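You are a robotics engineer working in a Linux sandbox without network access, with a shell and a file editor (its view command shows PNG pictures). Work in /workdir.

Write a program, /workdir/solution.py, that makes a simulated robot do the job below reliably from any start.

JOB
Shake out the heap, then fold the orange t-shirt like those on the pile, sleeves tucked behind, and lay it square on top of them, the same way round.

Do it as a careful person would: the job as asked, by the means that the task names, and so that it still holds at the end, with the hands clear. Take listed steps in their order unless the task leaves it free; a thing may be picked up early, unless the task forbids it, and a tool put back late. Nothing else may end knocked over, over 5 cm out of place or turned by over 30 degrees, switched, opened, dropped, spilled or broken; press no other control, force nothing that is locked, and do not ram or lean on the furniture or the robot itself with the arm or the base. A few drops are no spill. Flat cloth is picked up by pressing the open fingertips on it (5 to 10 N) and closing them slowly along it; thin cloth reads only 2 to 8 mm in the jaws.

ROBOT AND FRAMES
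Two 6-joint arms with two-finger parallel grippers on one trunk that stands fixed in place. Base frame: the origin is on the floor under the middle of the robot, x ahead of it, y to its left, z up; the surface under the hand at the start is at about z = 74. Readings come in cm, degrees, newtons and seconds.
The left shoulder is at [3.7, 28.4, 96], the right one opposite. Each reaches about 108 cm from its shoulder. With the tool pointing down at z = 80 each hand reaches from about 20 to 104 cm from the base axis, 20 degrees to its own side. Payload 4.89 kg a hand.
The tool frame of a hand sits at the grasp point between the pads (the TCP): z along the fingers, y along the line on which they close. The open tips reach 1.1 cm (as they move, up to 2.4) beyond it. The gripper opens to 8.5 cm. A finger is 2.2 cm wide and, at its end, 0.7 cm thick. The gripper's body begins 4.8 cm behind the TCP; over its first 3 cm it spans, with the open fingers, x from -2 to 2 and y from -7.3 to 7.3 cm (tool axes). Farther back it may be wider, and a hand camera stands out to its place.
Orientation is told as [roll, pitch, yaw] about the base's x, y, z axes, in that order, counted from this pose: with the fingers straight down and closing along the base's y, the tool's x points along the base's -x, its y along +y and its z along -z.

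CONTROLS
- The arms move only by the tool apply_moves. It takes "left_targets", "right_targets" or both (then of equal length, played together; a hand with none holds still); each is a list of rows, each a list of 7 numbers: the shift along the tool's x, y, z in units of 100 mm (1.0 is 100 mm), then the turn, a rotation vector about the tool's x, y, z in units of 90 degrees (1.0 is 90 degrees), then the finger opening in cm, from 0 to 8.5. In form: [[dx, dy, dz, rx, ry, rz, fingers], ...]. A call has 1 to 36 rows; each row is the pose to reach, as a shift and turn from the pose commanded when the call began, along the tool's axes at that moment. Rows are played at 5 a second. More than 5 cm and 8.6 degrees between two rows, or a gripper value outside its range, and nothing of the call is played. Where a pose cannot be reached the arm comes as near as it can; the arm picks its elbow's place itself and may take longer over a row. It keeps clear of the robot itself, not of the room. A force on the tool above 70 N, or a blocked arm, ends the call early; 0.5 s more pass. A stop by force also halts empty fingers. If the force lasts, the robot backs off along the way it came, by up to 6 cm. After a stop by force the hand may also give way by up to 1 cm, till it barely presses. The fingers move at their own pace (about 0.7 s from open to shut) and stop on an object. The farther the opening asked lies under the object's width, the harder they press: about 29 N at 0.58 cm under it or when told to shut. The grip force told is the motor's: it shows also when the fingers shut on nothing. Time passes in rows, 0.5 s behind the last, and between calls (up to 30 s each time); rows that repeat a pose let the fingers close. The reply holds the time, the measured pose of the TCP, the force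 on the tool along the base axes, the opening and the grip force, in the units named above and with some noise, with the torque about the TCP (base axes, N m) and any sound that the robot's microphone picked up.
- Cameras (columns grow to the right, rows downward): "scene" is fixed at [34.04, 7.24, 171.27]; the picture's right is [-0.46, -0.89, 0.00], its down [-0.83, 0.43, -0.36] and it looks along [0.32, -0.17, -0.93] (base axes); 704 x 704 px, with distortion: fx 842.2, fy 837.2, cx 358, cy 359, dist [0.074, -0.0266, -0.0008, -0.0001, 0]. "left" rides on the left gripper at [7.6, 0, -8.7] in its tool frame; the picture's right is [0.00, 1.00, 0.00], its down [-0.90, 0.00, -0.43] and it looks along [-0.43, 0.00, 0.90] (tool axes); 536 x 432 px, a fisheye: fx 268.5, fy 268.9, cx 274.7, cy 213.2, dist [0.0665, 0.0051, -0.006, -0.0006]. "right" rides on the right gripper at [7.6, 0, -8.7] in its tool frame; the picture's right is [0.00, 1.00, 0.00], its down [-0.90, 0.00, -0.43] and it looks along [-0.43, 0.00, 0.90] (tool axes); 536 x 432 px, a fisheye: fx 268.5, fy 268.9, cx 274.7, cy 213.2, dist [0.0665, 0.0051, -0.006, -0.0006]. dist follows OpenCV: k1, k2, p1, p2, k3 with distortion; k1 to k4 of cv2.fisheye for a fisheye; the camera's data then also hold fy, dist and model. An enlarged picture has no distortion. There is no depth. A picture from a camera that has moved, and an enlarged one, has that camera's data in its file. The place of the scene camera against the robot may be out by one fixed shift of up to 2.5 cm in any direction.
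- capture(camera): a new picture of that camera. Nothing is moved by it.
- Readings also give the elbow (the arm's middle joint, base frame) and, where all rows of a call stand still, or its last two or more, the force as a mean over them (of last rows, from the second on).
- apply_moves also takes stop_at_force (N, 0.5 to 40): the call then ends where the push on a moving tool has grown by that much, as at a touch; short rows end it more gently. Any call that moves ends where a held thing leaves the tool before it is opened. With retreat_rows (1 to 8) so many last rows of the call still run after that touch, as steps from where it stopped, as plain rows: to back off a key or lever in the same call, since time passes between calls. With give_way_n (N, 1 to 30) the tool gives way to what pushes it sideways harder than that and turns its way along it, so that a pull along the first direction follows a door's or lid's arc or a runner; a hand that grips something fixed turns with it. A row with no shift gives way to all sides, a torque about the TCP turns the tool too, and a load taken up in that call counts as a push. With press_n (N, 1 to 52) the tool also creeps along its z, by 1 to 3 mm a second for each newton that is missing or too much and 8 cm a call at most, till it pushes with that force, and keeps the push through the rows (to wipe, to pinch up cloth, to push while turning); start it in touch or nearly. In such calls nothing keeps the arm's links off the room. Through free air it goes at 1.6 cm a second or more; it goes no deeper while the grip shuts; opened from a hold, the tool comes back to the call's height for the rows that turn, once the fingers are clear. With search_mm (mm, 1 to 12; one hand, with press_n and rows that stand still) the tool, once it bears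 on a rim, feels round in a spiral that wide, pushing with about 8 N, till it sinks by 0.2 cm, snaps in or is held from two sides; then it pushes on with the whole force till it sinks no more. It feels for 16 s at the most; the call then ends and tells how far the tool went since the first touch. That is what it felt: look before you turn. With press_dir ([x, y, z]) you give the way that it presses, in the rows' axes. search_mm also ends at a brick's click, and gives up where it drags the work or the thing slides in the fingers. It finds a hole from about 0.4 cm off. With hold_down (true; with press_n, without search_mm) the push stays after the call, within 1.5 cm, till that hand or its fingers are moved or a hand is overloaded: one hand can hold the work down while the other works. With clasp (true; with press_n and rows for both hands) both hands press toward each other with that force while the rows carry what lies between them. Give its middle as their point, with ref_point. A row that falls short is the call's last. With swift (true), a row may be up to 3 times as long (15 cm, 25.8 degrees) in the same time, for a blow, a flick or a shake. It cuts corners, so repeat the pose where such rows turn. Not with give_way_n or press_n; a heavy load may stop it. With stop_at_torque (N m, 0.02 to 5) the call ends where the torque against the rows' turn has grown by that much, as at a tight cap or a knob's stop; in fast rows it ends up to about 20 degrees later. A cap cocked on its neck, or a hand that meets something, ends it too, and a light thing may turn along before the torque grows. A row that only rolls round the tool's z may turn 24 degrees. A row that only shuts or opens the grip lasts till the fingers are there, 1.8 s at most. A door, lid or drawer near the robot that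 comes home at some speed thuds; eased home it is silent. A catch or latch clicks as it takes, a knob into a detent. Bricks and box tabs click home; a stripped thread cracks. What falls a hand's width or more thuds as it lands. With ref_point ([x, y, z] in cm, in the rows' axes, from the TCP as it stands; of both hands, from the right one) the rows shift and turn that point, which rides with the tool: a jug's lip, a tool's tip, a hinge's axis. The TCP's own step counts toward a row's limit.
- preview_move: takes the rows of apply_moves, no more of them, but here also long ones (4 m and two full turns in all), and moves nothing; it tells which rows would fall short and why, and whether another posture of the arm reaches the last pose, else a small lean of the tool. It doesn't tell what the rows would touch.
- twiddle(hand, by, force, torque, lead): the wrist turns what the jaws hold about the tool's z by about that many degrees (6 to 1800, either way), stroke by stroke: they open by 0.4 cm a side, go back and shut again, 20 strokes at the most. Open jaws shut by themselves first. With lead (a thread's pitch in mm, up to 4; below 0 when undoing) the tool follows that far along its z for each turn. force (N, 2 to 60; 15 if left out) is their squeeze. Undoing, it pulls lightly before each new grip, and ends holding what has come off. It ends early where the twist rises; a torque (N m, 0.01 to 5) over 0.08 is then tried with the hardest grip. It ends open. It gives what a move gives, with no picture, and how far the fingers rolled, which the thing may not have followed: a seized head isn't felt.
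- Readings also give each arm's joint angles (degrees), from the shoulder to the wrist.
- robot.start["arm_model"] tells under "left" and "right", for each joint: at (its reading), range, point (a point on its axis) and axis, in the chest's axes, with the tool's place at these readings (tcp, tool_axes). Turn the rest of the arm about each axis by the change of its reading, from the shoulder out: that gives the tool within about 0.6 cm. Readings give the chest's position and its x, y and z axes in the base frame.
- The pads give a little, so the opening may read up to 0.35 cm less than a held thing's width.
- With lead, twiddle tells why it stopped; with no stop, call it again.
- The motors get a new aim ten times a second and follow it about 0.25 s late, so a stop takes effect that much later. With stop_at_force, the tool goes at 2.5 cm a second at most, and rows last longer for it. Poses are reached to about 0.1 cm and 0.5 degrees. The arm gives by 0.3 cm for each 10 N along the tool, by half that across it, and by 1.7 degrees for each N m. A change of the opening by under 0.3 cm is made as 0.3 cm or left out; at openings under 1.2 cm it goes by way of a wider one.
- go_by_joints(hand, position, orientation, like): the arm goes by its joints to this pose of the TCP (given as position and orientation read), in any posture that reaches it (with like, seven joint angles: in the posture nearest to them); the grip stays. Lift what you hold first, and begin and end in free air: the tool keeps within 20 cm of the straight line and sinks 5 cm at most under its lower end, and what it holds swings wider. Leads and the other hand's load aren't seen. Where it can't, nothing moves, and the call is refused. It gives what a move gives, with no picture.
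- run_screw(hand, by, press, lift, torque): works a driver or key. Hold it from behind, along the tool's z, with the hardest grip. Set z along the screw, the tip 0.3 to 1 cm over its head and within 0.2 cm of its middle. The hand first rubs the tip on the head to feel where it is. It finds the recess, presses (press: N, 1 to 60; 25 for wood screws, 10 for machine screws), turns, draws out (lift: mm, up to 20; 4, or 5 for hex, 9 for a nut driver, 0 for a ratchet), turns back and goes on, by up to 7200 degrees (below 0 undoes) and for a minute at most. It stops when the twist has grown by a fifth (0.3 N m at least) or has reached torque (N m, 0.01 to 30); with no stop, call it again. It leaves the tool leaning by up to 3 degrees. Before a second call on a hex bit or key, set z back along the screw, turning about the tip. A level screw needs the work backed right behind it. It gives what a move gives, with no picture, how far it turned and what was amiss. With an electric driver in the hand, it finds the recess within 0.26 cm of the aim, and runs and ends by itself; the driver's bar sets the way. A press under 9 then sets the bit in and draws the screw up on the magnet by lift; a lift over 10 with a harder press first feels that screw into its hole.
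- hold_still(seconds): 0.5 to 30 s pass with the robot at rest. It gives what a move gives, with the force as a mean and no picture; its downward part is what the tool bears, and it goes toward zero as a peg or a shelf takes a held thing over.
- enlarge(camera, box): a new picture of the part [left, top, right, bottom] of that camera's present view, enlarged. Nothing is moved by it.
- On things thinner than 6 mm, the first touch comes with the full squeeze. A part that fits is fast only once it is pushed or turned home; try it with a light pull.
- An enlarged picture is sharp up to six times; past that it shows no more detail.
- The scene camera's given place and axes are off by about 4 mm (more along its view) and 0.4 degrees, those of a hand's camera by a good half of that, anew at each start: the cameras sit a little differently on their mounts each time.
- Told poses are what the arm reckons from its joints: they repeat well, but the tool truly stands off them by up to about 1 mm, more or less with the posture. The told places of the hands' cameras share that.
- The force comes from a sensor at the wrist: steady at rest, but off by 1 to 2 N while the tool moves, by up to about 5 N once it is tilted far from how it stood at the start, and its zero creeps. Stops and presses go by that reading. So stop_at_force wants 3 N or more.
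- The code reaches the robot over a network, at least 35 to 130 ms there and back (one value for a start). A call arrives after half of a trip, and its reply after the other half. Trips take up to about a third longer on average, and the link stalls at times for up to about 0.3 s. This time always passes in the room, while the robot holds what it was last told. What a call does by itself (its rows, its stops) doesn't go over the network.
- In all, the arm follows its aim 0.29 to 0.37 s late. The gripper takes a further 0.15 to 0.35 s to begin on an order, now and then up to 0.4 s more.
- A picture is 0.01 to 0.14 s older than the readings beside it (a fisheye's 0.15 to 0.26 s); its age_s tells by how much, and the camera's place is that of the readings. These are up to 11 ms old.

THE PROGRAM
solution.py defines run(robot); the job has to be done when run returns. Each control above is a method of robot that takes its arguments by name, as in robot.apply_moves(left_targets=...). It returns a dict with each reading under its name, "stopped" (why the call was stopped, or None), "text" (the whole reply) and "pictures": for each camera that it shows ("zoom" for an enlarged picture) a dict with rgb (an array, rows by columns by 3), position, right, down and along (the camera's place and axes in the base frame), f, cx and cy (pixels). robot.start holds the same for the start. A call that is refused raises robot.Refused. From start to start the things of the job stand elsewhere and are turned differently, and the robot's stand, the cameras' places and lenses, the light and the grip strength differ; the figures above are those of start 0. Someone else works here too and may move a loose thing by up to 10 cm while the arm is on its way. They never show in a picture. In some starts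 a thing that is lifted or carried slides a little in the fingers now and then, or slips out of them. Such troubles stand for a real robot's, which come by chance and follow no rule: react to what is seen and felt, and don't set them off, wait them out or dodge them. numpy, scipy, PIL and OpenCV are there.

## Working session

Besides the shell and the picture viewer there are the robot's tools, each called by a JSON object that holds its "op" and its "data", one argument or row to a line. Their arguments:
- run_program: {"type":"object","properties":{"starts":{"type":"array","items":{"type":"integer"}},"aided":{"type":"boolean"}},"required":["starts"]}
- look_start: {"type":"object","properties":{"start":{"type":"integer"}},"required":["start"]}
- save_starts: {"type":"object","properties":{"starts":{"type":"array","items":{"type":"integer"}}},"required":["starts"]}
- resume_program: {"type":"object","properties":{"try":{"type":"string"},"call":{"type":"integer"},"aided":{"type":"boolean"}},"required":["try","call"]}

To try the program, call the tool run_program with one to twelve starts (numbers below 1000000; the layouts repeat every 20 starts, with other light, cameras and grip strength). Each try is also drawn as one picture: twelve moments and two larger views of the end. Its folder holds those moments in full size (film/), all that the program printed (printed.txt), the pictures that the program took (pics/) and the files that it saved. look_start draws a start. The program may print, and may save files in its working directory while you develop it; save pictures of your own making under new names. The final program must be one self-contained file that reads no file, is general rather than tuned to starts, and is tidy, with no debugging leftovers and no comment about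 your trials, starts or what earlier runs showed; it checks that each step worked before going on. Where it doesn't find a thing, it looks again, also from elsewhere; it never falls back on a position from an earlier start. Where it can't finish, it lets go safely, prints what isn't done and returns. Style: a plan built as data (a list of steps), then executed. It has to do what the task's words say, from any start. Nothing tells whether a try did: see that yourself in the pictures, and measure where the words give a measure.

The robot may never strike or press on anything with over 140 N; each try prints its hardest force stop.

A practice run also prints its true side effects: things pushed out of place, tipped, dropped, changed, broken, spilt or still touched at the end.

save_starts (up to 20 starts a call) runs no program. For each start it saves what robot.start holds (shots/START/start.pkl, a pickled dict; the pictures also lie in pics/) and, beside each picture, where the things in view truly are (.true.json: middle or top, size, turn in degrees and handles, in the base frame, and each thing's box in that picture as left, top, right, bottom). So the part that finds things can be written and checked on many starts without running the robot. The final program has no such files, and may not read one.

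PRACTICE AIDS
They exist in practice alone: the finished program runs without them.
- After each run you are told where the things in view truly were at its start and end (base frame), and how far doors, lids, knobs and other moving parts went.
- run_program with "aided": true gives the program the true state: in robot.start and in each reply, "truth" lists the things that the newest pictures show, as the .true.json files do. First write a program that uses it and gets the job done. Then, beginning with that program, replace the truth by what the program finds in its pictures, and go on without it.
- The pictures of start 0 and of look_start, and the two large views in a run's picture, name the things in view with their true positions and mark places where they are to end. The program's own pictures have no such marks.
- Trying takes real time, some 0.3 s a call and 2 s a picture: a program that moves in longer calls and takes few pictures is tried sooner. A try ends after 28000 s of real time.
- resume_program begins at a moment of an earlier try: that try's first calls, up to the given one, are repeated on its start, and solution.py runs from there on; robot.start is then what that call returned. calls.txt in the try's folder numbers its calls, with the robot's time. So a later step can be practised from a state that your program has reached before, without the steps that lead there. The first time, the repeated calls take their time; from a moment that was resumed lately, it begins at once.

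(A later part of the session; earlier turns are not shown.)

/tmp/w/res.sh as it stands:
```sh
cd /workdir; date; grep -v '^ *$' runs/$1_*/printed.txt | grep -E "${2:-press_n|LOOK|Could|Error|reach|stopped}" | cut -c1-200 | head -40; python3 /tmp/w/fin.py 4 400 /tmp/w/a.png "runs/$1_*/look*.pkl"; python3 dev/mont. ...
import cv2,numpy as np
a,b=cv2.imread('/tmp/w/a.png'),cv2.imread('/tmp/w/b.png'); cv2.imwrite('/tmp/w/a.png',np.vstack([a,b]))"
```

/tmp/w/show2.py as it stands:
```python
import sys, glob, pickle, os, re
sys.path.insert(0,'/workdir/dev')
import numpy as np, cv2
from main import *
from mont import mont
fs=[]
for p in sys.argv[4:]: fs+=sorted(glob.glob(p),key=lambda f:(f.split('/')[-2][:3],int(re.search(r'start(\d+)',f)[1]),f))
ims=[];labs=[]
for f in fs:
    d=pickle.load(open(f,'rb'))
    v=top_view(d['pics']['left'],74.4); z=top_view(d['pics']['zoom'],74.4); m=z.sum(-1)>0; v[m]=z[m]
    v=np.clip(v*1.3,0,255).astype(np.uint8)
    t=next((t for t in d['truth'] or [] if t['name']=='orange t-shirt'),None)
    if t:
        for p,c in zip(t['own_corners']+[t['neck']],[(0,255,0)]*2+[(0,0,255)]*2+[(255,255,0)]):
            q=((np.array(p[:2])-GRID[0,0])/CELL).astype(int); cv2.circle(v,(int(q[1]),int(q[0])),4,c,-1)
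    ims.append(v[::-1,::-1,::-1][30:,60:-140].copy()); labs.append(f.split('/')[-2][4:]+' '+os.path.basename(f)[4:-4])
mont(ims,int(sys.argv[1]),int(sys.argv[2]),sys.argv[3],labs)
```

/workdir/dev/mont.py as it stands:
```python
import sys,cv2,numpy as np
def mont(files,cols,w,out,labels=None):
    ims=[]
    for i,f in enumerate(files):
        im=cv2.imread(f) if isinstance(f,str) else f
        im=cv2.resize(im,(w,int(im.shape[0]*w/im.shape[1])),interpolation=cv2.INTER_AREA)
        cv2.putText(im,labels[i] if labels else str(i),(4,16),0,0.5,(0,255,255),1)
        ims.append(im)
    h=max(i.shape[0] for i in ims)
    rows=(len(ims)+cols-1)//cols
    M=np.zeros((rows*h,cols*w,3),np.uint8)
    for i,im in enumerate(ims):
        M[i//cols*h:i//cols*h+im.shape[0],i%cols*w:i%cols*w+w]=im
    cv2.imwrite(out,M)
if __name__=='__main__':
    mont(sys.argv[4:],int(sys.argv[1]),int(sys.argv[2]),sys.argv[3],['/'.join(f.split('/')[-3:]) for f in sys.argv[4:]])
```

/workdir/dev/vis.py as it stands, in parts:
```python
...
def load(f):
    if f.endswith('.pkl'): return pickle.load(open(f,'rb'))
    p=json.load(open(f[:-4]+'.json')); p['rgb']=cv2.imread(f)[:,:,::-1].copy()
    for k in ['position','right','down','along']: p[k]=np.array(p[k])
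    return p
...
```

```bash
sh /tmp/w/res.sh 019
```

```text
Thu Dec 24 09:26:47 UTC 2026
LOOK 1  call 4 area 1719.625 ([[59.5, 22.9, 74.1], [61.4, -17.9, 74.1], [61.8, -23.3, 76.8], [57.8, 30.7, 75.3]], [70.8, 2.8, 74.3], 0.5, 77.5)
   #7 rows 8 t 165.1 +3.0 real 30 L [37.6, -11.7, 76.8] [0, 0, 1] o0.60 F[-0.9, 1.3, 9.3] R [64.3, -10.9, 76.8] [0, 0, 1] o0.29 F[-1.1, -0.5, 7.0] {'press_n': 7} 
LOOK 2 final call 14 area None ([[58.3, -27.9, 74.1], [57.3, -46.6, 79.5], [58.0, -44.3, 78.3], [56.1, -18.7, 74.7]], [67.8, -50.4, 78.1], 0.39, 81.4)
   #17 rows 8 t 191.0 +2.9 real 38 L [39.8, -36.0, 80.7] [0, 0, -10] o0.36 F[-1.7, 1.3, 7.9] R [66.2, -40.5, 80.6] [0, 0, -10] o0.43 F[0.8, 3.7, 5.9] {'press_n': 7} 
LOOK 3 final call 24 area None ([[42.3, -36.9, 78.1], [56.5, -47.3, 79.6], [57.8, -45.0, 78.1], [53.1, -45.4, 80.5]], [67.7, -51.2, 78.1], 0.26, 84.7)
```

View /tmp/w/a.png

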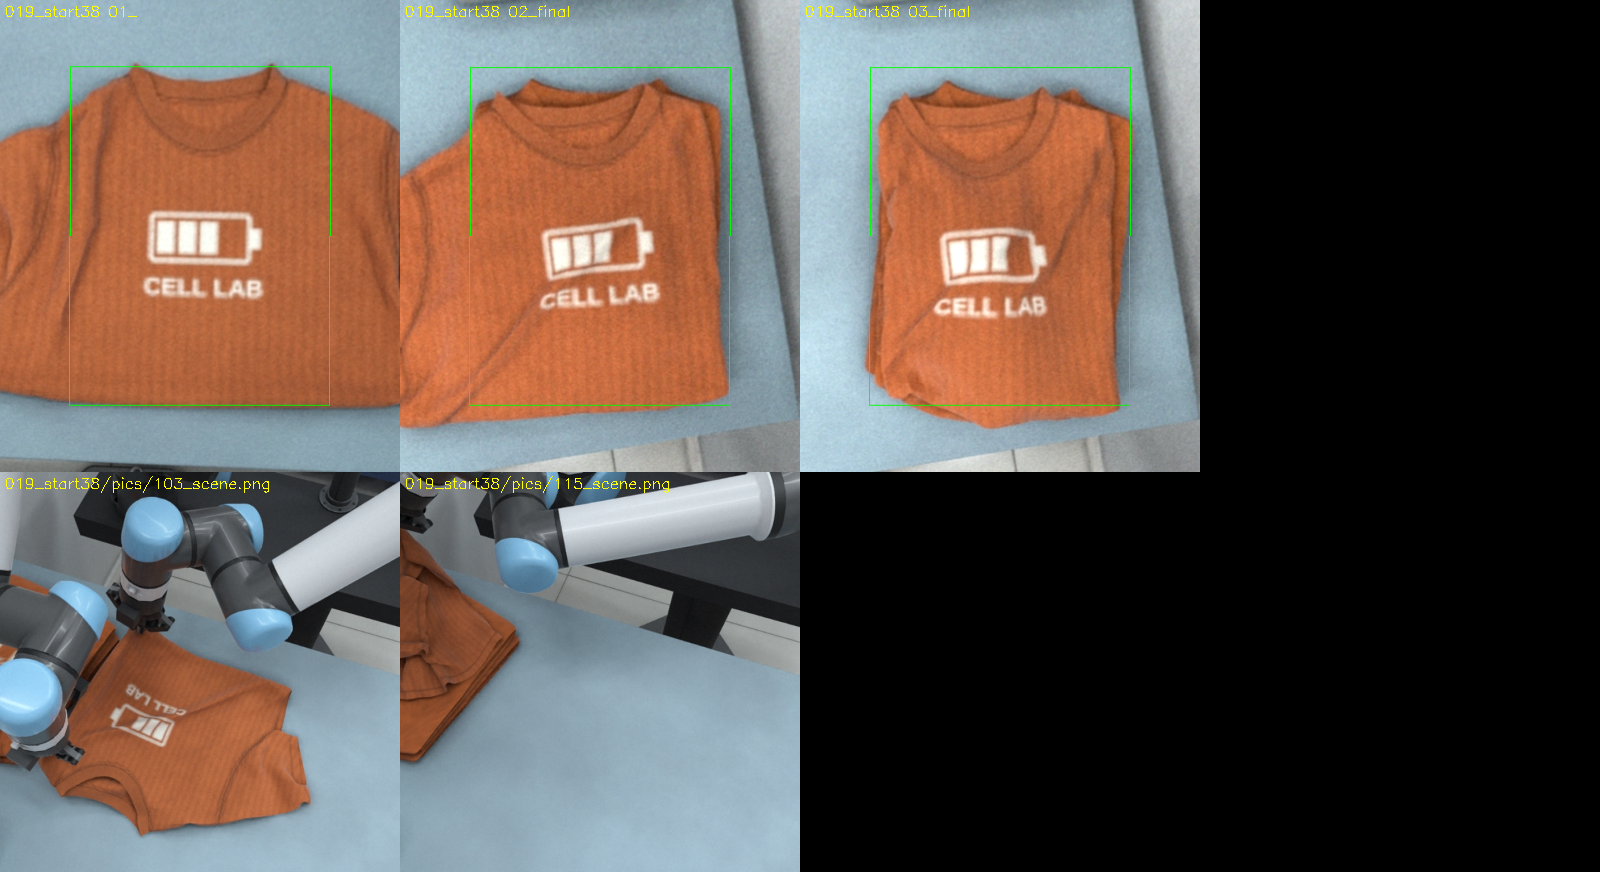

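```bash
cd /workdir; ls runs | head -20; for r in 005 006 007 008 009; do echo == $r; awk '/^def run/,0' runs/${r}_*/solution.py | head -34 | cut -c1-200; done
```

```text
002_start0
003_start0
004_start0
004_start2
004_start5
004_start8
005_start0
005_start1
005_start16
005_start19
005_start2
005_start3
005_start4
005_start5
005_start6
005_start7
005_start8
005_start9
006_start0
007_start8
== 005
def run(robot):
    j = Job(robot); room, arms = j.room, j.arms
    variant = VARIANT.get(round(robot.start['left_position'][0], 2), 0)
    j.look('heap')
    j.drag(j.P[np.argmax(np.linalg.norm(j.P - j.P.mean(0), axis=1))], 2.5, 6); j.look('drag')
    j.drag(j.P[np.argmax(np.linalg.norm(j.P - j.released, axis=1))]); j.look('drag')
    e0 = j.P[np.argmax(np.linalg.norm(j.P - j.released, axis=1))]; e1 = j.P[np.argmax(np.linalg.norm(j.P - e0, axis=1))]
    j.spread([j.corner(e0), j.corner(e1)], 44, room.near + 58, room.near + 10, room.right + 44, stretch=22); j.look('diag')
    apex = int(np.argmax(j.C[:, 0]))
    def tipof(i):
        if i < 2: return j.corner(j.C[i])
        near = j.P[np.linalg.norm(j.P - j.C[i], axis=1) < 4]
        return j.corner(near[np.argmax(np.linalg.norm(near - j.P.mean(0), axis=1))])
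    ym = room.middle[1]
    if variant == 0:
        if apex >= 2:
            j.spread([tipof(2), tipof(3)], 52, room.near + 8, room.near + 64, ym, stretch=20); j.look('sleeves')
        else:
            j.spread([tipof(0), tipof(1)], 63, room.near + 5, room.near + 72, ym, stretch=12); j.look('hem')
        j.spread([tipof(0), tipof(1)], 63, room.near + 5, room.near + 72, ym - 3, stretch=6); j.look('hem')
        o, u, v = j.frame()
        def mirror(p): s = (p - o) @ u; return p + u * (np.sign(s) * 27.5 - 2 * s)
        for i in (2, 3):
            sp = tipof(i); h = 'left' if sp[0][1] > o[1] else 'right'
            j.pinch({h: sp}); j.arc({h: mirror(sp[0])}); j.look('sleevefold')
        sp = dict(zip(HANDS, sorted([tipof(0), tipof(1)], key=lambda s: -s[0][1])))
        j.pinch(sp); j.arc({h: o + 61.5 * v + SIDE[h] * 5.5 * u * np.sign(u[1]) for h in HANDS}, {h: (0, -24 * SIDE[h]) for h in HANDS}); j.look('hemfold')
    else:
        pr = [0, 3] if apex in (0, 3) else [1, 2]
        for k in range(2):
            a, b = tipof(pr[0]), tipof(pr[1]); sl = 1 if b[0][1] > a[0][1] else -1
            j.spread([a, b], 63, room.near + 4, room.near + 66, ym - 8 * sl, stretch=8, stagger=12 * sl); j.look('side')
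            pr = [1 - pr[0], 5 - pr[1]]
        o, u, v = j.frame()
== 006
def run(robot):
    j = Job(robot); room, arms = j.room, j.arms; top = room.top
    j.look('start')
    y0 = max(room.right + 33, 0)
    j.spread([j.corner(j.C[i]) for i in (0, 1)], 61, min(room.far - 9, 94), min(room.near + 5, 29), y0, stretch=6); j.look('hem')
    hem = j.C[:2].mean(0)
    SH = [(13, 2.3), (20, 5)]
    o, u, v = fit(j.fine, [TOP, SH, [(23.4, 30), (23.4, 50)]], j.N, bearing(j.N - hem))
    if j.variant == 0:
        j.pinch({h: (o + 35.8 * v + 20 * SIDE[h] * u, bearing(v)) for h in HANDS}, 3.5, 0)
        al = bearing(-v); yaws = {h: arms.yaw[h] - al for h in HANDS}
        xf = 37
        A = {h: at((xf + 41, y0 + 20.2 * SIDE[h]), top + 39) for h in HANDS}; B = {h: at((xf, y0 + 20.2 * SIDE[h]), top + 1.5) for h in HANDS}
        arms.move({h: [arms.pose(h).moved((0, 0, 10)), arms.reach(h, A[h], yaws[h])] for h in HANDS})
        robot.capture(camera='left'); robot.capture(camera='scene')
        ways = {h: line(j, h, A[h], B[h]) for h in HANDS}
        arms.move({h: w + release(w[-1], toward(180)) for h, w in ways.items()}, step=3.5); j.look('half', 0.6)
        o, u, v = fit(j.fine, [TOP, SH, [(23.4, 29), (23.4, 33)]], j.N, 0)
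    for s in (1, -1):
        nearhand = 'left' if s > 0 else 'right'
        tuck(j, {nearhand: o + 14.3 * s * u + (32.5 if j.variant == 0 else 54) * v, OTHER[nearhand]: o + 14.3 * s * u + 6.5 * v}, s * u, 21, 3.5, 2.0 if j.variant == 0 else 1.5)
        j.look('tuck', 0.8)
        o, u, v = fit(j.fine, [TOP], j.N, bearing(-v))
    Q = (GRID[j.fine] - o) @ np.c_[u, v]
    vf = np.percentile(Q[np.abs(Q[:, 0]) < 10, 1], 99.5) - 1.5 if j.variant == 0 else 35.8
    row = Q[np.abs(Q[:, 1] - vf + 2) < 1, 0]; um = (row.min() + row.max()) / 2; print('fold at', vf, 'row', row.min(), row.max())
    j.pinch({h: (o + vf * v + (um + 9.5 * SIDE[h]) * u, bearing(v)) for h in HANDS}, 5.0 if j.variant == 0 else 4.0, 0, later=-180)
    c, ang = np.array(j.pile[:2]), j.pile[2]; f, l = toward(ang), toward(ang + 90)
    yaws = {h: arms.yaw[h] + ang - bearing(-v) for h in HANDS}
    drag = 4
    while np.linalg.norm(at(c + (18.6 + drag) * f + 9.5 * l, 116.5) - arms.base['left']) > 107: drag -= 0.5
    print('drag', drag)
    A = {h: at(c + (18.6 + drag) * f + 9.6 * SIDE[h] * l, 116.5) for h in HANDS}; B = {h: at(c - 16.8 * f + 9.6 * SIDE[h] * l, 80.0) for h in HANDS}
    U = {h: arms.pose(h).tip + at(-22 * v, 43) for h in HANDS}
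== 007
def run(robot):
    j = Job(robot); room, arms = j.room, j.arms; top = room.top
    j.look('start')
    y0 = max(room.right + 33, 0)
    j.spread([j.corner(j.C[i]) for i in (0, 1)], 61, min(room.far - 9, 94), min(room.near + 5, 29), y0, stretch=6); j.look('hem')
    hem = j.C[:2].mean(0)
    SH = [(13, 2.3), (20, 5)]
    o, u, v = fit(j.fine, [TOP, SH, [(23.4, 30), (23.4, 50)]], j.N, bearing(j.N - hem))
    if j.variant == 0:
        j.pinch({h: (o + 35.8 * v + 20 * SIDE[h] * u, bearing(v)) for h in HANDS}, 3.5, 0)
        al = bearing(-v); yaws = {h: arms.yaw[h] - al for h in HANDS}
        xf = 37
        A = {h: at((xf + 41, y0 + 20.2 * SIDE[h]), top + 39) for h in HANDS}; B = {h: at((xf, y0 + 20.2 * SIDE[h]), top + 1.5) for h in HANDS}
        arms.move({h: [arms.pose(h).moved((0, 0, 10)), arms.reach(h, A[h], yaws[h])] for h in HANDS})
        robot.capture(camera='left'); robot.capture(camera='scene')
        ways = {h: line(j, h, A[h], B[h]) for h in HANDS}
        arms.move({h: w + release(w[-1], toward(180)) for h, w in ways.items()}, step=3.5); j.look('half', 0.6)
        o, u, v = fit(j.fine, [TOP, SH, [(23.4, 29), (23.4, 33)]], j.N, 0)
    for s in (1, -1):
        nearhand = 'left' if s > 0 else 'right'
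        tuck(j, {nearhand: o + 14.3 * s * u + (32.5 if j.variant == 0 else 54) * v, OTHER[nearhand]: o + 14.3 * s * u + 6.5 * v}, s * u, 21, 3.5, 2.0 if j.variant == 0 else 1.5)
        j.look('tuck', 0.8)
        o, u, v = fit(j.fine, [TOP], j.N, bearing(-v))
    Q = (GRID[j.fine] - o) @ np.c_[u, v]
    vf = np.percentile(Q[np.abs(Q[:, 0]) < 10, 1], 99.5) - 1.5 if j.variant == 0 else 35.8
    row = Q[np.abs(Q[:, 1] - vf + 2) < 1, 0]; um = (row.min() + row.max()) / 2; print('fold at', vf, 'row', row.min(), row.max())
    j.pinch({h: (o + vf * v + (um + 9.5 * SIDE[h]) * u, bearing(v)) for h in HANDS}, 5.0 if j.variant == 0 else 4.0, 0, later=-180)
    c, ang = np.array(j.pile[:2]), j.pile[2]; f, l = toward(ang), toward(ang + 90)
    yaws = {h: arms.yaw[h] + ang - bearing(-v) for h in HANDS}
    drag = 4
    while np.linalg.norm(at(c + (18.6 + drag) * f + 9.5 * l, 116.5) - arms.base['left']) > 107: drag -= 0.5
    print('drag', drag)
    A = {h: at(c + (18.6 + drag) * f + 9.6 * SIDE[h] * l, 116.5) for h in HANDS}; B = {h: at(c - 16.8 * f + 9.6 * SIDE[h] * l, 80.0) for h in HANDS}
    U = {h: arms.pose(h).tip + at(-22 * v, 43) for h in HANDS}
== 008
def run(robot):
    j = Job(robot); room, arms = j.room, j.arms; top = room.top
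    a = PAR['a']
    j.pinch({h: (np.array([35 + PAR['inset'], 1.7 + a * SIDE[h]]), 180) for h in HANDS}, PAR['w'], 0, later=-180)
    c, ang = np.array(j.pile[:2]), j.pile[2]; f, l = toward(ang), toward(ang + 90)
    yaws = {h: arms.yaw[h] + ang for h in HANDS}
    a += PAR['spread']
    A = {h: at(c + (18.6 + PAR['drag']) * f + a * SIDE[h] * l, 78 + PAR['hang']) for h in HANDS}; B = {h: at(c + (-18.6 + PAR['end']) * f + a * SIDE[h] * l, 78 + PAR['endz']) for h in HANDS}
    U = {h: at((62, 1.7 + a * SIDE[h]), 119) for h in HANDS}
    lx = -np.clip(2 * (38 - B['right'][0]), 0, 28); lean = {'left': (lx, -36), 'right': (lx, -24)}
    arms.move({h: line(j, h, arms.pose(h).tip, U[h], 2) for h in HANDS}, step=4)
    robot.capture(camera='scene'); robot.capture(camera='left')
    arms.move({h: line(j, h, U[h], A[h], 5, yaws[h], lean[h]) for h in HANDS}, step=4)
    robot.capture(camera='scene'); robot.capture(camera='left')
    ways = {h: line(j, h, A[h], B[h], 8, None, lean[h]) for h in HANDS}
    arms.move({h: w + release(w[-1], -f, 5)[:3] + [w[-1].moved(at(-1.5 * f, 4), 5), w[-1].moved(at(5 * f, 12), 5)] for h, w in ways.items()}, step=3.5)
    final_look(j, c)

import time as _time, pickle as _pickle
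class _Spy:
    def __init__(self, robot):
        self._r = robot; self.start = robot.start; self.Refused = robot.Refused; self.n = 0; self.clock = robot.start['clock']; self.truth = robot.start.get('truth')
    def shirt(self):
        return next((t for t in (self.truth or []) if t['name'] == 'orange t-shirt'), None)
    def __getattr__(self, name):
        f = getattr(self._r, name)
        def call(**kw):
            t = _time.time(); r = f(**kw); self.n += 1
            if r.get('truth') and any(t['name'] == 'orange t-shirt' for t in r['truth']): self.truth = r['truth']
            if name == 'apply_moves':
                hs = [h for h in ('left', 'right') if h + '_targets' in kw]
                print('   #%d rows %d t %.1f +%.1f real %.0f' % (self.n, len(kw[hs[0] + '_targets']), r['clock'], r['clock'] - self.clock, _time.time() - t),
                      *['%s %s %s o%.2f F%s' % (h[0].upper(), np.round(r[h + '_position'], 1).tolist(), np.round(r[h + '_orientation']).astype(int).tolist(), r[h + '_opening'], r[h + '_wrist_force']) 
                      {k: v for k, v in kw.items() if 'targets' not in k} or '', r['stopped'] or '',
== 009
def run(robot):
    j = Job(robot); room, arms = j.room, j.arms; top = room.top
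    a, w, roll = PAR['a'], PAR['w'], PAR['roll']
    g = {h: held((35 + PAR['inset'], 1.7 + a * SIDE[h], top + 1.0), 0, 0, roll[h], w) for h in HANDS}
    arms.move({h: [g[h].moved((0, 0, 9)), g[h].moved((0, 0, 2)), g[h]] for h in HANDS})
    ws = [w, *np.linspace(w, 0, 6)[1:], 0, 0]
    arms.play({h: [g[h].moved((0, 0.08 * (-1) ** i, -0.2), o) for i, o in enumerate(ws)] for h in g}, press_n=7)
    c, ang = np.array(j.pile[:2]), j.pile[2]; f, l = toward(ang), toward(ang + 90)
    a += PAR['spread']
    arms.move({h: [held((50, 1.7 + a * SIDE[h], 93), 0, PAR['pitch'][0] / 2, roll[h]), held((62, 1.7 + a * SIDE[h], 115), 0, PAR['pitch'][0], roll[h])] for h in HANDS}, step=4)
    robot.capture(camera='scene'); robot.capture(camera='left')
    A = {h: held(at(c + PAR['start'] * f + a * SIDE[h] * l, 78 + PAR['hang']), ang, PAR['pitch'][0], roll[h] + SIDE[h] * PAR['toe']) for h in HANDS}
    B = {h: held(at(c + (-18.6 + PAR['end']) * f + a * SIDE[h] * l, 78 + PAR['endz']), ang, PAR['pitch'][1], roll[h]) for h in HANDS}
    arms.move({h: [A[h].moved(at(5 * l, 3)), A[h].moved(at(2 * l, 3)), A[h].moved(at(0.7 * l, 3)), A[h].moved((0, 0, 3))] for h in HANDS}, step=3.5)
    robot.capture(camera='left'); robot.hold_still(seconds=1.5)
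    robot.capture(camera='scene'); robot.capture(camera='left')
    arms.move({h: [A[h], B[h]] + release(B[h], -0.3 * f, 5)[:3] + [B[h].moved(at(-1.0 * f + 2.5 * l, 5), 5), B[h].moved(at(3 * f + 5 * l, 12), 5)] for h in HANDS}, step=3.0)
    arms.yaw = {h: 90 for h in HANDS}
    final_look(j, c)

import time as _time, pickle as _pickle
class _Spy:
    def __init__(self, robot):
        self._r = robot; self.start = robot.start; self.Refused = robot.Refused; self.n = 0; self.clock = robot.start['clock']; self.truth = robot.start.get('truth')
    def shirt(self):
        return next((t for t in (self.truth or []) if t['name'] == 'orange t-shirt'), None)
    def __getattr__(self, name):
        f = getattr(self._r, name)
        def call(**kw):
            t = _time.time(); r = f(**kw); self.n += 1
            if r.get('truth') and any(t['name'] == 'orange t-shirt' for t in r['truth']): self.truth = r['truth']
            if name == 'apply_moves':
                hs = [h for h in ('left', 'right') if h + '_targets' in kw]
                print('   #%d rows %d t %.1f +%.1f real %.0f' % (self.n, len(kw[hs[0] + '_targets']), r['clock'], r['clock'] - self.clock, _time.time() - t),
```

```bash
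cd /workdir; python3 - <<'E'
import pickle,glob,os
for r in sorted(glob.glob('runs/017_*'))+sorted(glob.glob('runs/013_*'))+glob.glob('runs/019_*'):
    out=[]
    for f in sorted(glob.glob(r+'/look*.pkl')):
        if any(k in f for k in ('foldlower','tuck','final')):
            d=pickle.load(open(f,'rb')); t=next((t for t in d['truth'] if t['name']=='orange t-shirt'),None)
            fl=77.9 if 'final' in f else 74
            out.append('%s %.1f/%.1f'%(os.path.basename(f)[7:-4][-5:],t['centre'][2]-fl,t['top_z']-fl))
    print(r[5:],*out,sep='  ')
E
python3 dev/mont.py 3 600 /tmp/w/b.png runs/019_start38/film/1[01]* runs/017_start6/film/11* runs/017_start15/film/11* runs/017_start6/film/10* runs/017_start24/film/1[0]*
```

```text
017_start1  rhalf 0.9/3.8  eleft 1.2/4.1  right 1.6/5.9  final 1.0/4.4  final 1.2/5.0  final 0.8/6.2
017_start10  rhalf 0.8/3.7  eleft 1.4/5.0  right 2.2/6.8  final 1.5/5.7  final 1.2/5.4
017_start11
017_start14  rhalf 0.8/2.9  eleft 1.4/5.3  right 1.8/6.1  final 1.8/5.4  final 1.7/5.6
017_start15  rhalf 0.9/3.9  eleft 1.4/5.2  right 1.8/6.4  final 1.3/5.0  final 1.0/4.8  final 1.5/5.6
017_start20  rhalf 0.9/3.7  eleft 1.7/6.5  right 2.4/6.9  final 1.9/6.3  final 1.6/5.8
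017_start23  rhalf 0.7/3.1  eleft 1.1/3.9  right 1.8/6.4  final 1.4/4.7
017_start24  rhalf 0.8/3.1  eleft 1.3/5.2  right 2.1/7.0  final 1.5/5.1  final 1.2/5.2  final 1.0/5.3
017_start38  rhalf 0.8/3.5  eleft 1.5/5.6  right 2.3/7.1  final 2.1/6.6  final 1.8/5.7  final 1.5/4.9
017_start6  rhalf 0.7/3.3  eleft 1.3/5.0  right 2.1/7.1  final 1.6/5.1
017_start7  rhalf 1.0/3.8  eleft 1.5/5.7  right 2.0/6.6
017_start8  rhalf 0.8/3.8  eleft 1.4/5.4  right 2.2/7.0  final 1.6/5.7  final 1.1/5.0  final 0.8/4.8
013_start0  rhalf 0.9/3.0  eleft 1.5/6.0  right 1.9/6.5  final 1.6/5.4
013_start12  rhalf 0.8/3.8  eleft 1.4/5.6  right 2.3/7.2  final 1.7/5.8
013_start13  rhalf 0.9/4.1  eleft 1.5/5.5  right 2.1/6.8  final 2.2/6.8
013_start16  rhalf 0.9/3.2  eleft 1.5/5.2  right 2.0/6.3  final 1.7/5.1
013_start17  rhalf 0.9/3.6  eleft 1.4/5.6  right 2.1/6.8  final 2.1/6.2
013_start18  rhalf 1.0/4.3  eleft 1.5/5.7  right 2.0/6.4  final 2.0/6.2
013_start19  rhalf 0.9/4.4  eleft 1.5/5.5  right 2.0/6.7  final 1.9/5.8
013_start2  rhalf 0.8/3.5  eleft 1.4/6.0  right 2.0/6.6  final 1.8/5.9
013_start3  rhalf 0.7/3.0  eleft 1.3/5.5  right 2.0/7.0  final 1.5/5.1
013_start4  rhalf 0.8/3.9  eleft 1.4/5.3  right 1.9/6.4  final 1.8/5.8
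013_start5  rhalf 1.1/3.6  eleft 1.6/5.9  right 2.2/7.0  final 2.0/6.0
013_start9  rhalf 1.2/4.8  eleft 1.6/6.0  right 1.9/6.5  rhalf 0.7/2.9  eleft 1.3/5.1  right 1.9/5.9  final 2.0/6.0
019_start38  final 0.0/3.5  final 2.1/6.8
```

View /tmp/w/b.png

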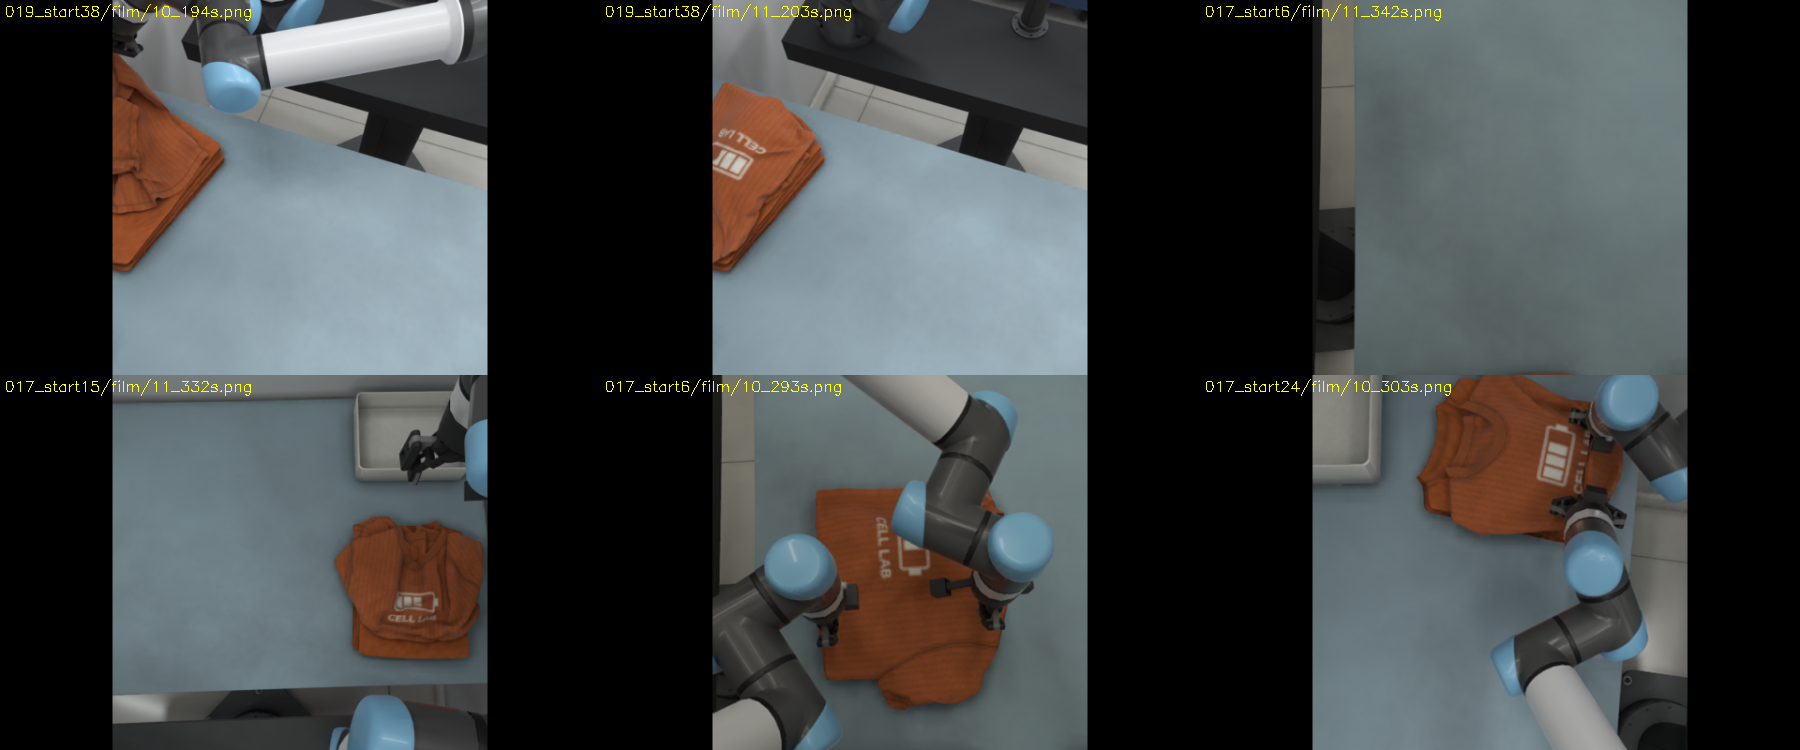

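```bash
cd /workdir; fs=""; for s in 1 6 8 15 20 23; do fs="$fs $(ls runs/017_start$s/look*layflat.pkl | tail -1)"; done;  for s in 1 6 8 15 20 23; do fs="$fs $(ls runs/017_start$s/look*foldlower*.pkl | tail -1)"; done; for s in 1 6 8 15 20 23; do fs="$fs $(ls runs/017_start$s/look*tucksideleft*.pkl | tail -1)"; done; python3 /tmp/w/show2.py 6 330 /tmp/w/a.png $fs
```

```text
(no output)
```

View /tmp/w/a.png

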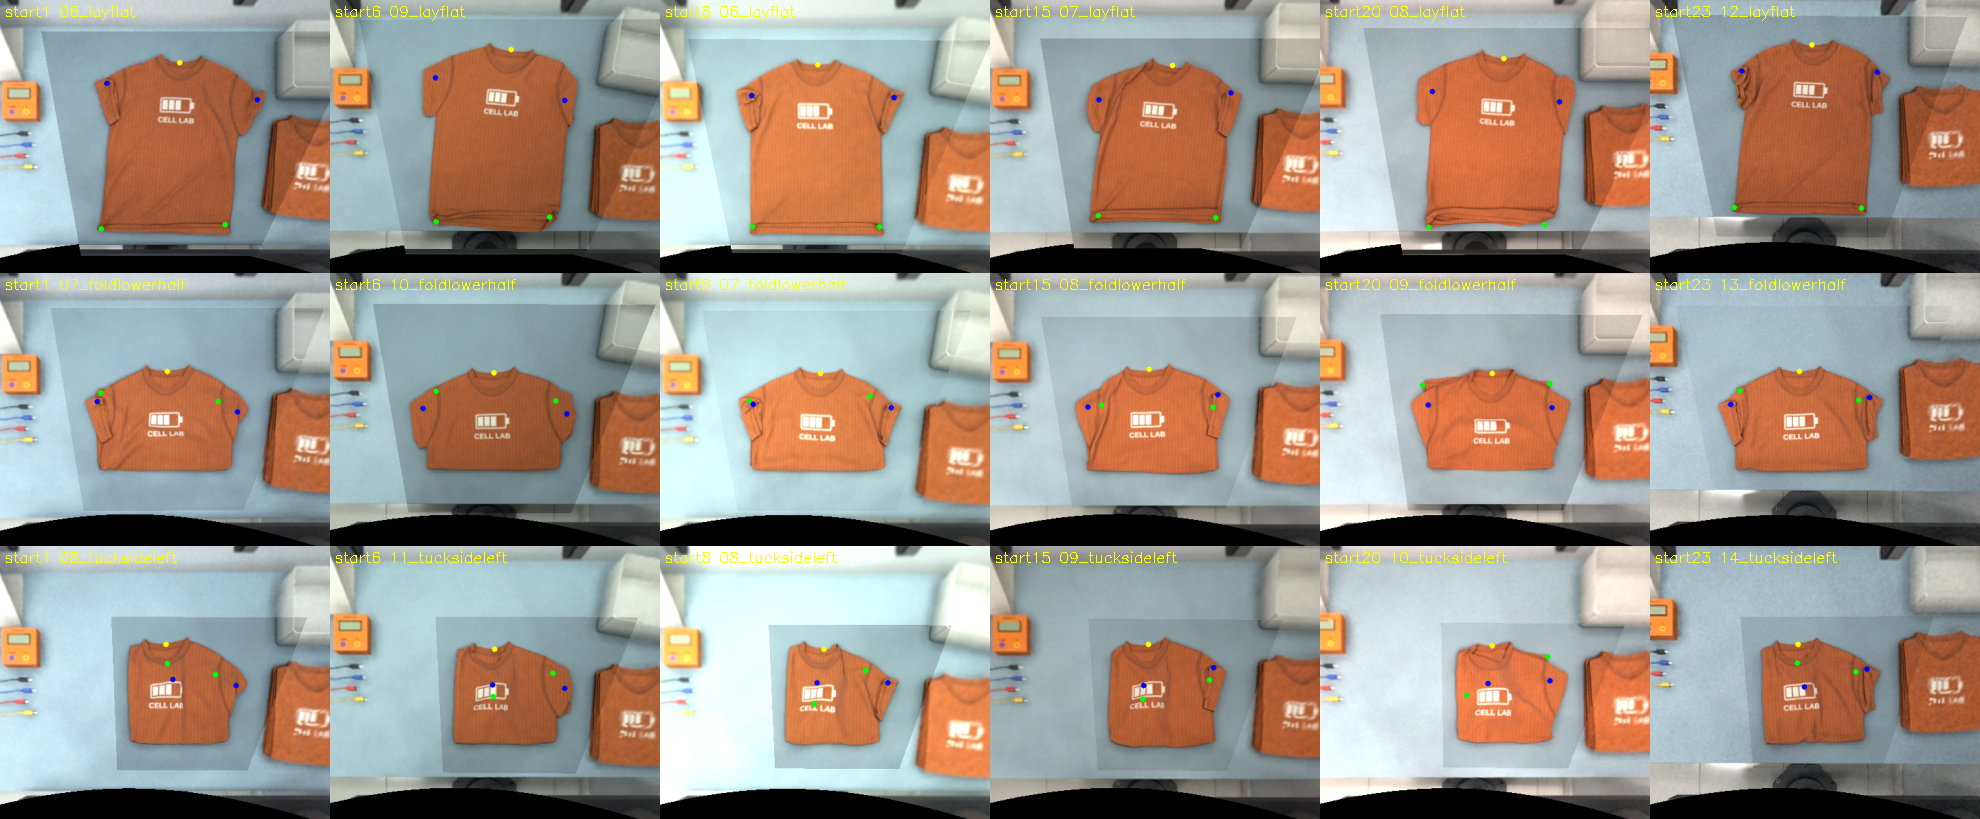

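```bash
cd /workdir; ls runs | sed -n 19,30p | tr '\n' ' '; for r in 010 011 012; do echo == $r; grep -E '^PAR' runs/${r}_*/solution.py; awk '/^def run/,/^import time/' runs/${r}_*/solution.py | head -24 | cut -c1-180; grep -E 'press_n|LOOK' runs/${r}_*/printed.txt | sed -E 's/F\[[^]]*\]//g' | cut -c1-200; done; python3 dev/mont.py 6 320 /tmp/w/b.png runs/007_*/film/1[01]* $(for r in 007 010 011 012; do ls runs/${r}_*/pics/*.png | tail -5; done)
```

```text
006_start0 007_start8 008_start0 009_start0 010_start0 011_start0 012_start0 013_start0 013_start12 013_start13 013_start16 013_start17 == 010
PAR = dict(a=7.3, mid=1.0, inset=3.0, w=7.0, spread=-1.8, start=15.5, hang=34, end=4.3, endz=2.3, roll=dict(left=34, right=25), pitch=(12, -8), toe=0)
def run(robot):
    j = Job(robot); room, arms = j.room, j.arms; top = room.top
    a, w, roll = PAR['a'], PAR['w'], PAR['roll']
    g = {h: held(h, (35 + PAR['inset'], PAR['mid'] + a * SIDE[h], top + 1.0), 0, 0, roll[h], w) for h in HANDS}
    arms.move({h: [g[h].moved((0, 0, 9)), g[h].moved((0, 0, 2)), g[h]] for h in HANDS})
    ws = [w, *np.linspace(w, 0, 6)[1:], 0, 0]
    arms.play({h: [g[h].moved((0, 0.08 * (-1) ** i, -0.2), o) for i, o in enumerate(ws)] for h in g}, press_n=7)
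    c, ang = np.array(j.pile[:2]), j.pile[2]; f, l = toward(ang), toward(ang + 90)
    a0 = a + 0.2; a += PAR['spread']
    arms.move({h: [held(h, (50, PAR['mid'] + a * SIDE[h], 93), 0, PAR['pitch'][0] / 2, roll[h]), held(h, (62, PAR['mid'] + a * SIDE[h], 115), 0, PAR['pitch'][0], roll[h])] for h in
    robot.capture(camera='scene'); robot.capture(camera='left')
    A = {h: held(h, at(c + PAR['start'] * f + a * SIDE[h] * l, 78 + PAR['hang']), ang, PAR['pitch'][0], roll[h] + SIDE[h] * PAR['toe']) for h in HANDS}
    B = {h: held(h, at(c + (-18.6 + PAR['end']) * f + a0 * SIDE[h] * l, 78 + PAR['endz']), ang, PAR['pitch'][1], roll[h]) for h in HANDS}
    arms.move({h: [A[h].moved(at(5 * l, 2)), A[h].moved(at(2 * l, 2)), A[h].moved((0, 0, 2))] for h in HANDS}, step=3.5)
    robot.capture(camera='scene'); robot.capture(camera='left')
    M = {h: Pose(0.55 * A[h].tip + 0.45 * B[h].tip + at(0.45 * (a - a0) * SIDE[h] * l, 0), A[h].axes, 0) for h in HANDS}
    arms.move({h: [A[h], M[h], B[h]] + release(B[h], -0.3 * f, 5)[:3] + [B[h].moved(at(-1.0 * f + 2.5 * l, 5), 5), B[h].moved(at(3 * f + 5 * l, 12), 5)] for h in HANDS}, step=3.0)
    arms.yaw = {h: -90 * SIDE[h] for h in HANDS}
    final_look(j, c)

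import time as _time, pickle as _pickle
def run(robot):
    try:
        _run(_Spy(robot))
   #2 rows 8 t 227.9 +3.5 real 38 L [37.9, 9.6, 77.0] [0, -34, -90] o0.83  R [38.1, -5.3, 77.2] [0, 25, 90] o0.83  {'press_n': 7} 
== 011
PAR = dict(a=9.0, mid=1.8, v=9.0, w=7.0, spread=0.2, start=-18.0, hang=26, end=4.8, endz=2.5, roll=dict(left=34, right=28), pitch=(10, 30))
def run(robot):
    j = Job(robot); room, arms = j.room, j.arms; top = room.top
    a, w, roll = PAR['a'], PAR['w'], PAR['roll']
    g = {h: held(h, (71.3 - PAR['v'], PAR['mid'] + a * SIDE[h], top + 1.0), 0, 0, roll[h], w) for h in HANDS}
    arms.move({h: [g[h].moved((0, 0, 9)), g[h].moved((0, 0, 2)), g[h]] for h in HANDS})
    ws = [w, *np.linspace(w, 0, 6)[1:], 0, 0]
    arms.play({h: [g[h].moved((0, 0.08 * (-1) ** i, -0.2), o) for i, o in enumerate(ws)] for h in g}, press_n=7)
    c, ang = np.array(j.pile[:2]), j.pile[2]; f, l = toward(ang), toward(ang + 90)
    a += PAR['spread']
    arms.move({h: [held(h, (55, PAR['mid'] + a * SIDE[h], 88), 0, PAR['pitch'][0] / 2, roll[h]), held(h, (45, PAR['mid'] + a * SIDE[h], 107), 0, PAR['pitch'][0], roll[h])] for h in
    robot.capture(camera='scene'); robot.capture(camera='left')
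    A = {h: held(h, at(c + PAR['start'] * f + a * SIDE[h] * l, 78 + PAR['hang']), ang, PAR['pitch'][0], roll[h]) for h in HANDS}
    B = {h: held(h, at(c + PAR['end'] * f + a * SIDE[h] * l, 78 + PAR['endz']), ang, PAR['pitch'][1], roll[h]) for h in HANDS}
    arms.move({h: [A[h].moved(at(5 * l, 3)), A[h].moved(at(2 * l, 3)), A[h].moved((0, 0, 3))] for h in HANDS}, step=3.5)
    robot.capture(camera='scene'); robot.capture(camera='left')
    arms.move({h: [A[h], B[h]] + [B[h].moved(at(k * 0.7 * f, 0), min(w, 2.0 * k)) for k in range(1, 6)] + [B[h].moved(at(3 * f + 2.5 * l, 5), w), B[h].moved(at(5 * l, 12), w)] for 
    arms.yaw = {h: -90 * SIDE[h] for h in HANDS}
    final_look(j, c)

import time as _time, pickle as _pickle
def run(robot):
    try:
        _run(_Spy(robot))
    finally:
   #2 rows 8 t 228.6 +3.2 real 26 L [62.3, 11.8, 76.9] [0, -34, -90] o0.67  R [62.4, -6.3, 77.0] [0, 28, 90] o1.66  {'press_n': 7} 
== 012
PAR = dict(a=9.5, b=5.5, mid=1.7, inset=3.0, w=7.0, hang=33, pitch=(10, 0))
def run(robot):
    j = Job(robot); room, arms = j.room, j.arms; top = room.top
    a, w, m, b = PAR['a'], PAR['w'], PAR['mid'], PAR['b']
    roll = {h: 8 * SIDE[h] for h in HANDS}
    g = {h: held(h, (35 + PAR['inset'], m + a * SIDE[h], top + 1.0), 0, 0, roll[h], w) for h in HANDS}
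    arms.move({h: [g[h].moved((0, 0, 9)), g[h].moved((0, 0, 2)), g[h]] for h in HANDS})
    ws = [w, *np.linspace(w, 0, 6)[1:], 0, 0]
    arms.play({h: [g[h].moved((0, 0.08 * (-1) ** i, -0.2), o) for i, o in enumerate(ws)] for h in g}, press_n=7)
    p0, p1 = PAR['pitch']; H = PAR['hang']
    def P(h, x, a, z, p): return held(h, (x, m + a * SIDE[h], top + z), 0, p, roll[h])
    arms.move({h: [P(h, 42, a, 8, 0), P(h, 56, b, 22, p0), P(h, 70, b, H + 3, p0)] for h in HANDS}, step=4)
    robot.capture(camera='scene'); robot.capture(camera='left')
    arms.move({h: [P(h, 70, b, H, p0), P(h, 58, b, H - 11, p0)] for h in HANDS}, step=3)
    robot.capture(camera='scene'); robot.capture(camera='left')
    B = {h: P(h, 70 - H, a + 0.2, 2.3, p1) for h in HANDS}
    arms.move({h: [P(h, 48, a + 0.2, H - 21, p1), B[h]] + release(B[h], 0.3 * toward(180), 5)[:3] + [B[h].moved((-1, 0, 8), 5)] for h in HANDS}, step=3.0)
    robot.capture(camera='scene')
    arms.yaw = {h: -90 * SIDE[h] for h in HANDS}
    j.look('tablefinal')

import time as _time, pickle as _pickle
def run(robot):
    try:
        _run(_Spy(robot))
   #2 rows 8 t 228.1 +2.8 real 25 L [38.0, 11.4, 77.0] [0, -8, -90] o0.83  R [38.1, -8.0, 77.0] [0, -8, 90] o0.80  {'press_n': 7} 
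LOOK 1 tablefinal call 15 area 968.0
```

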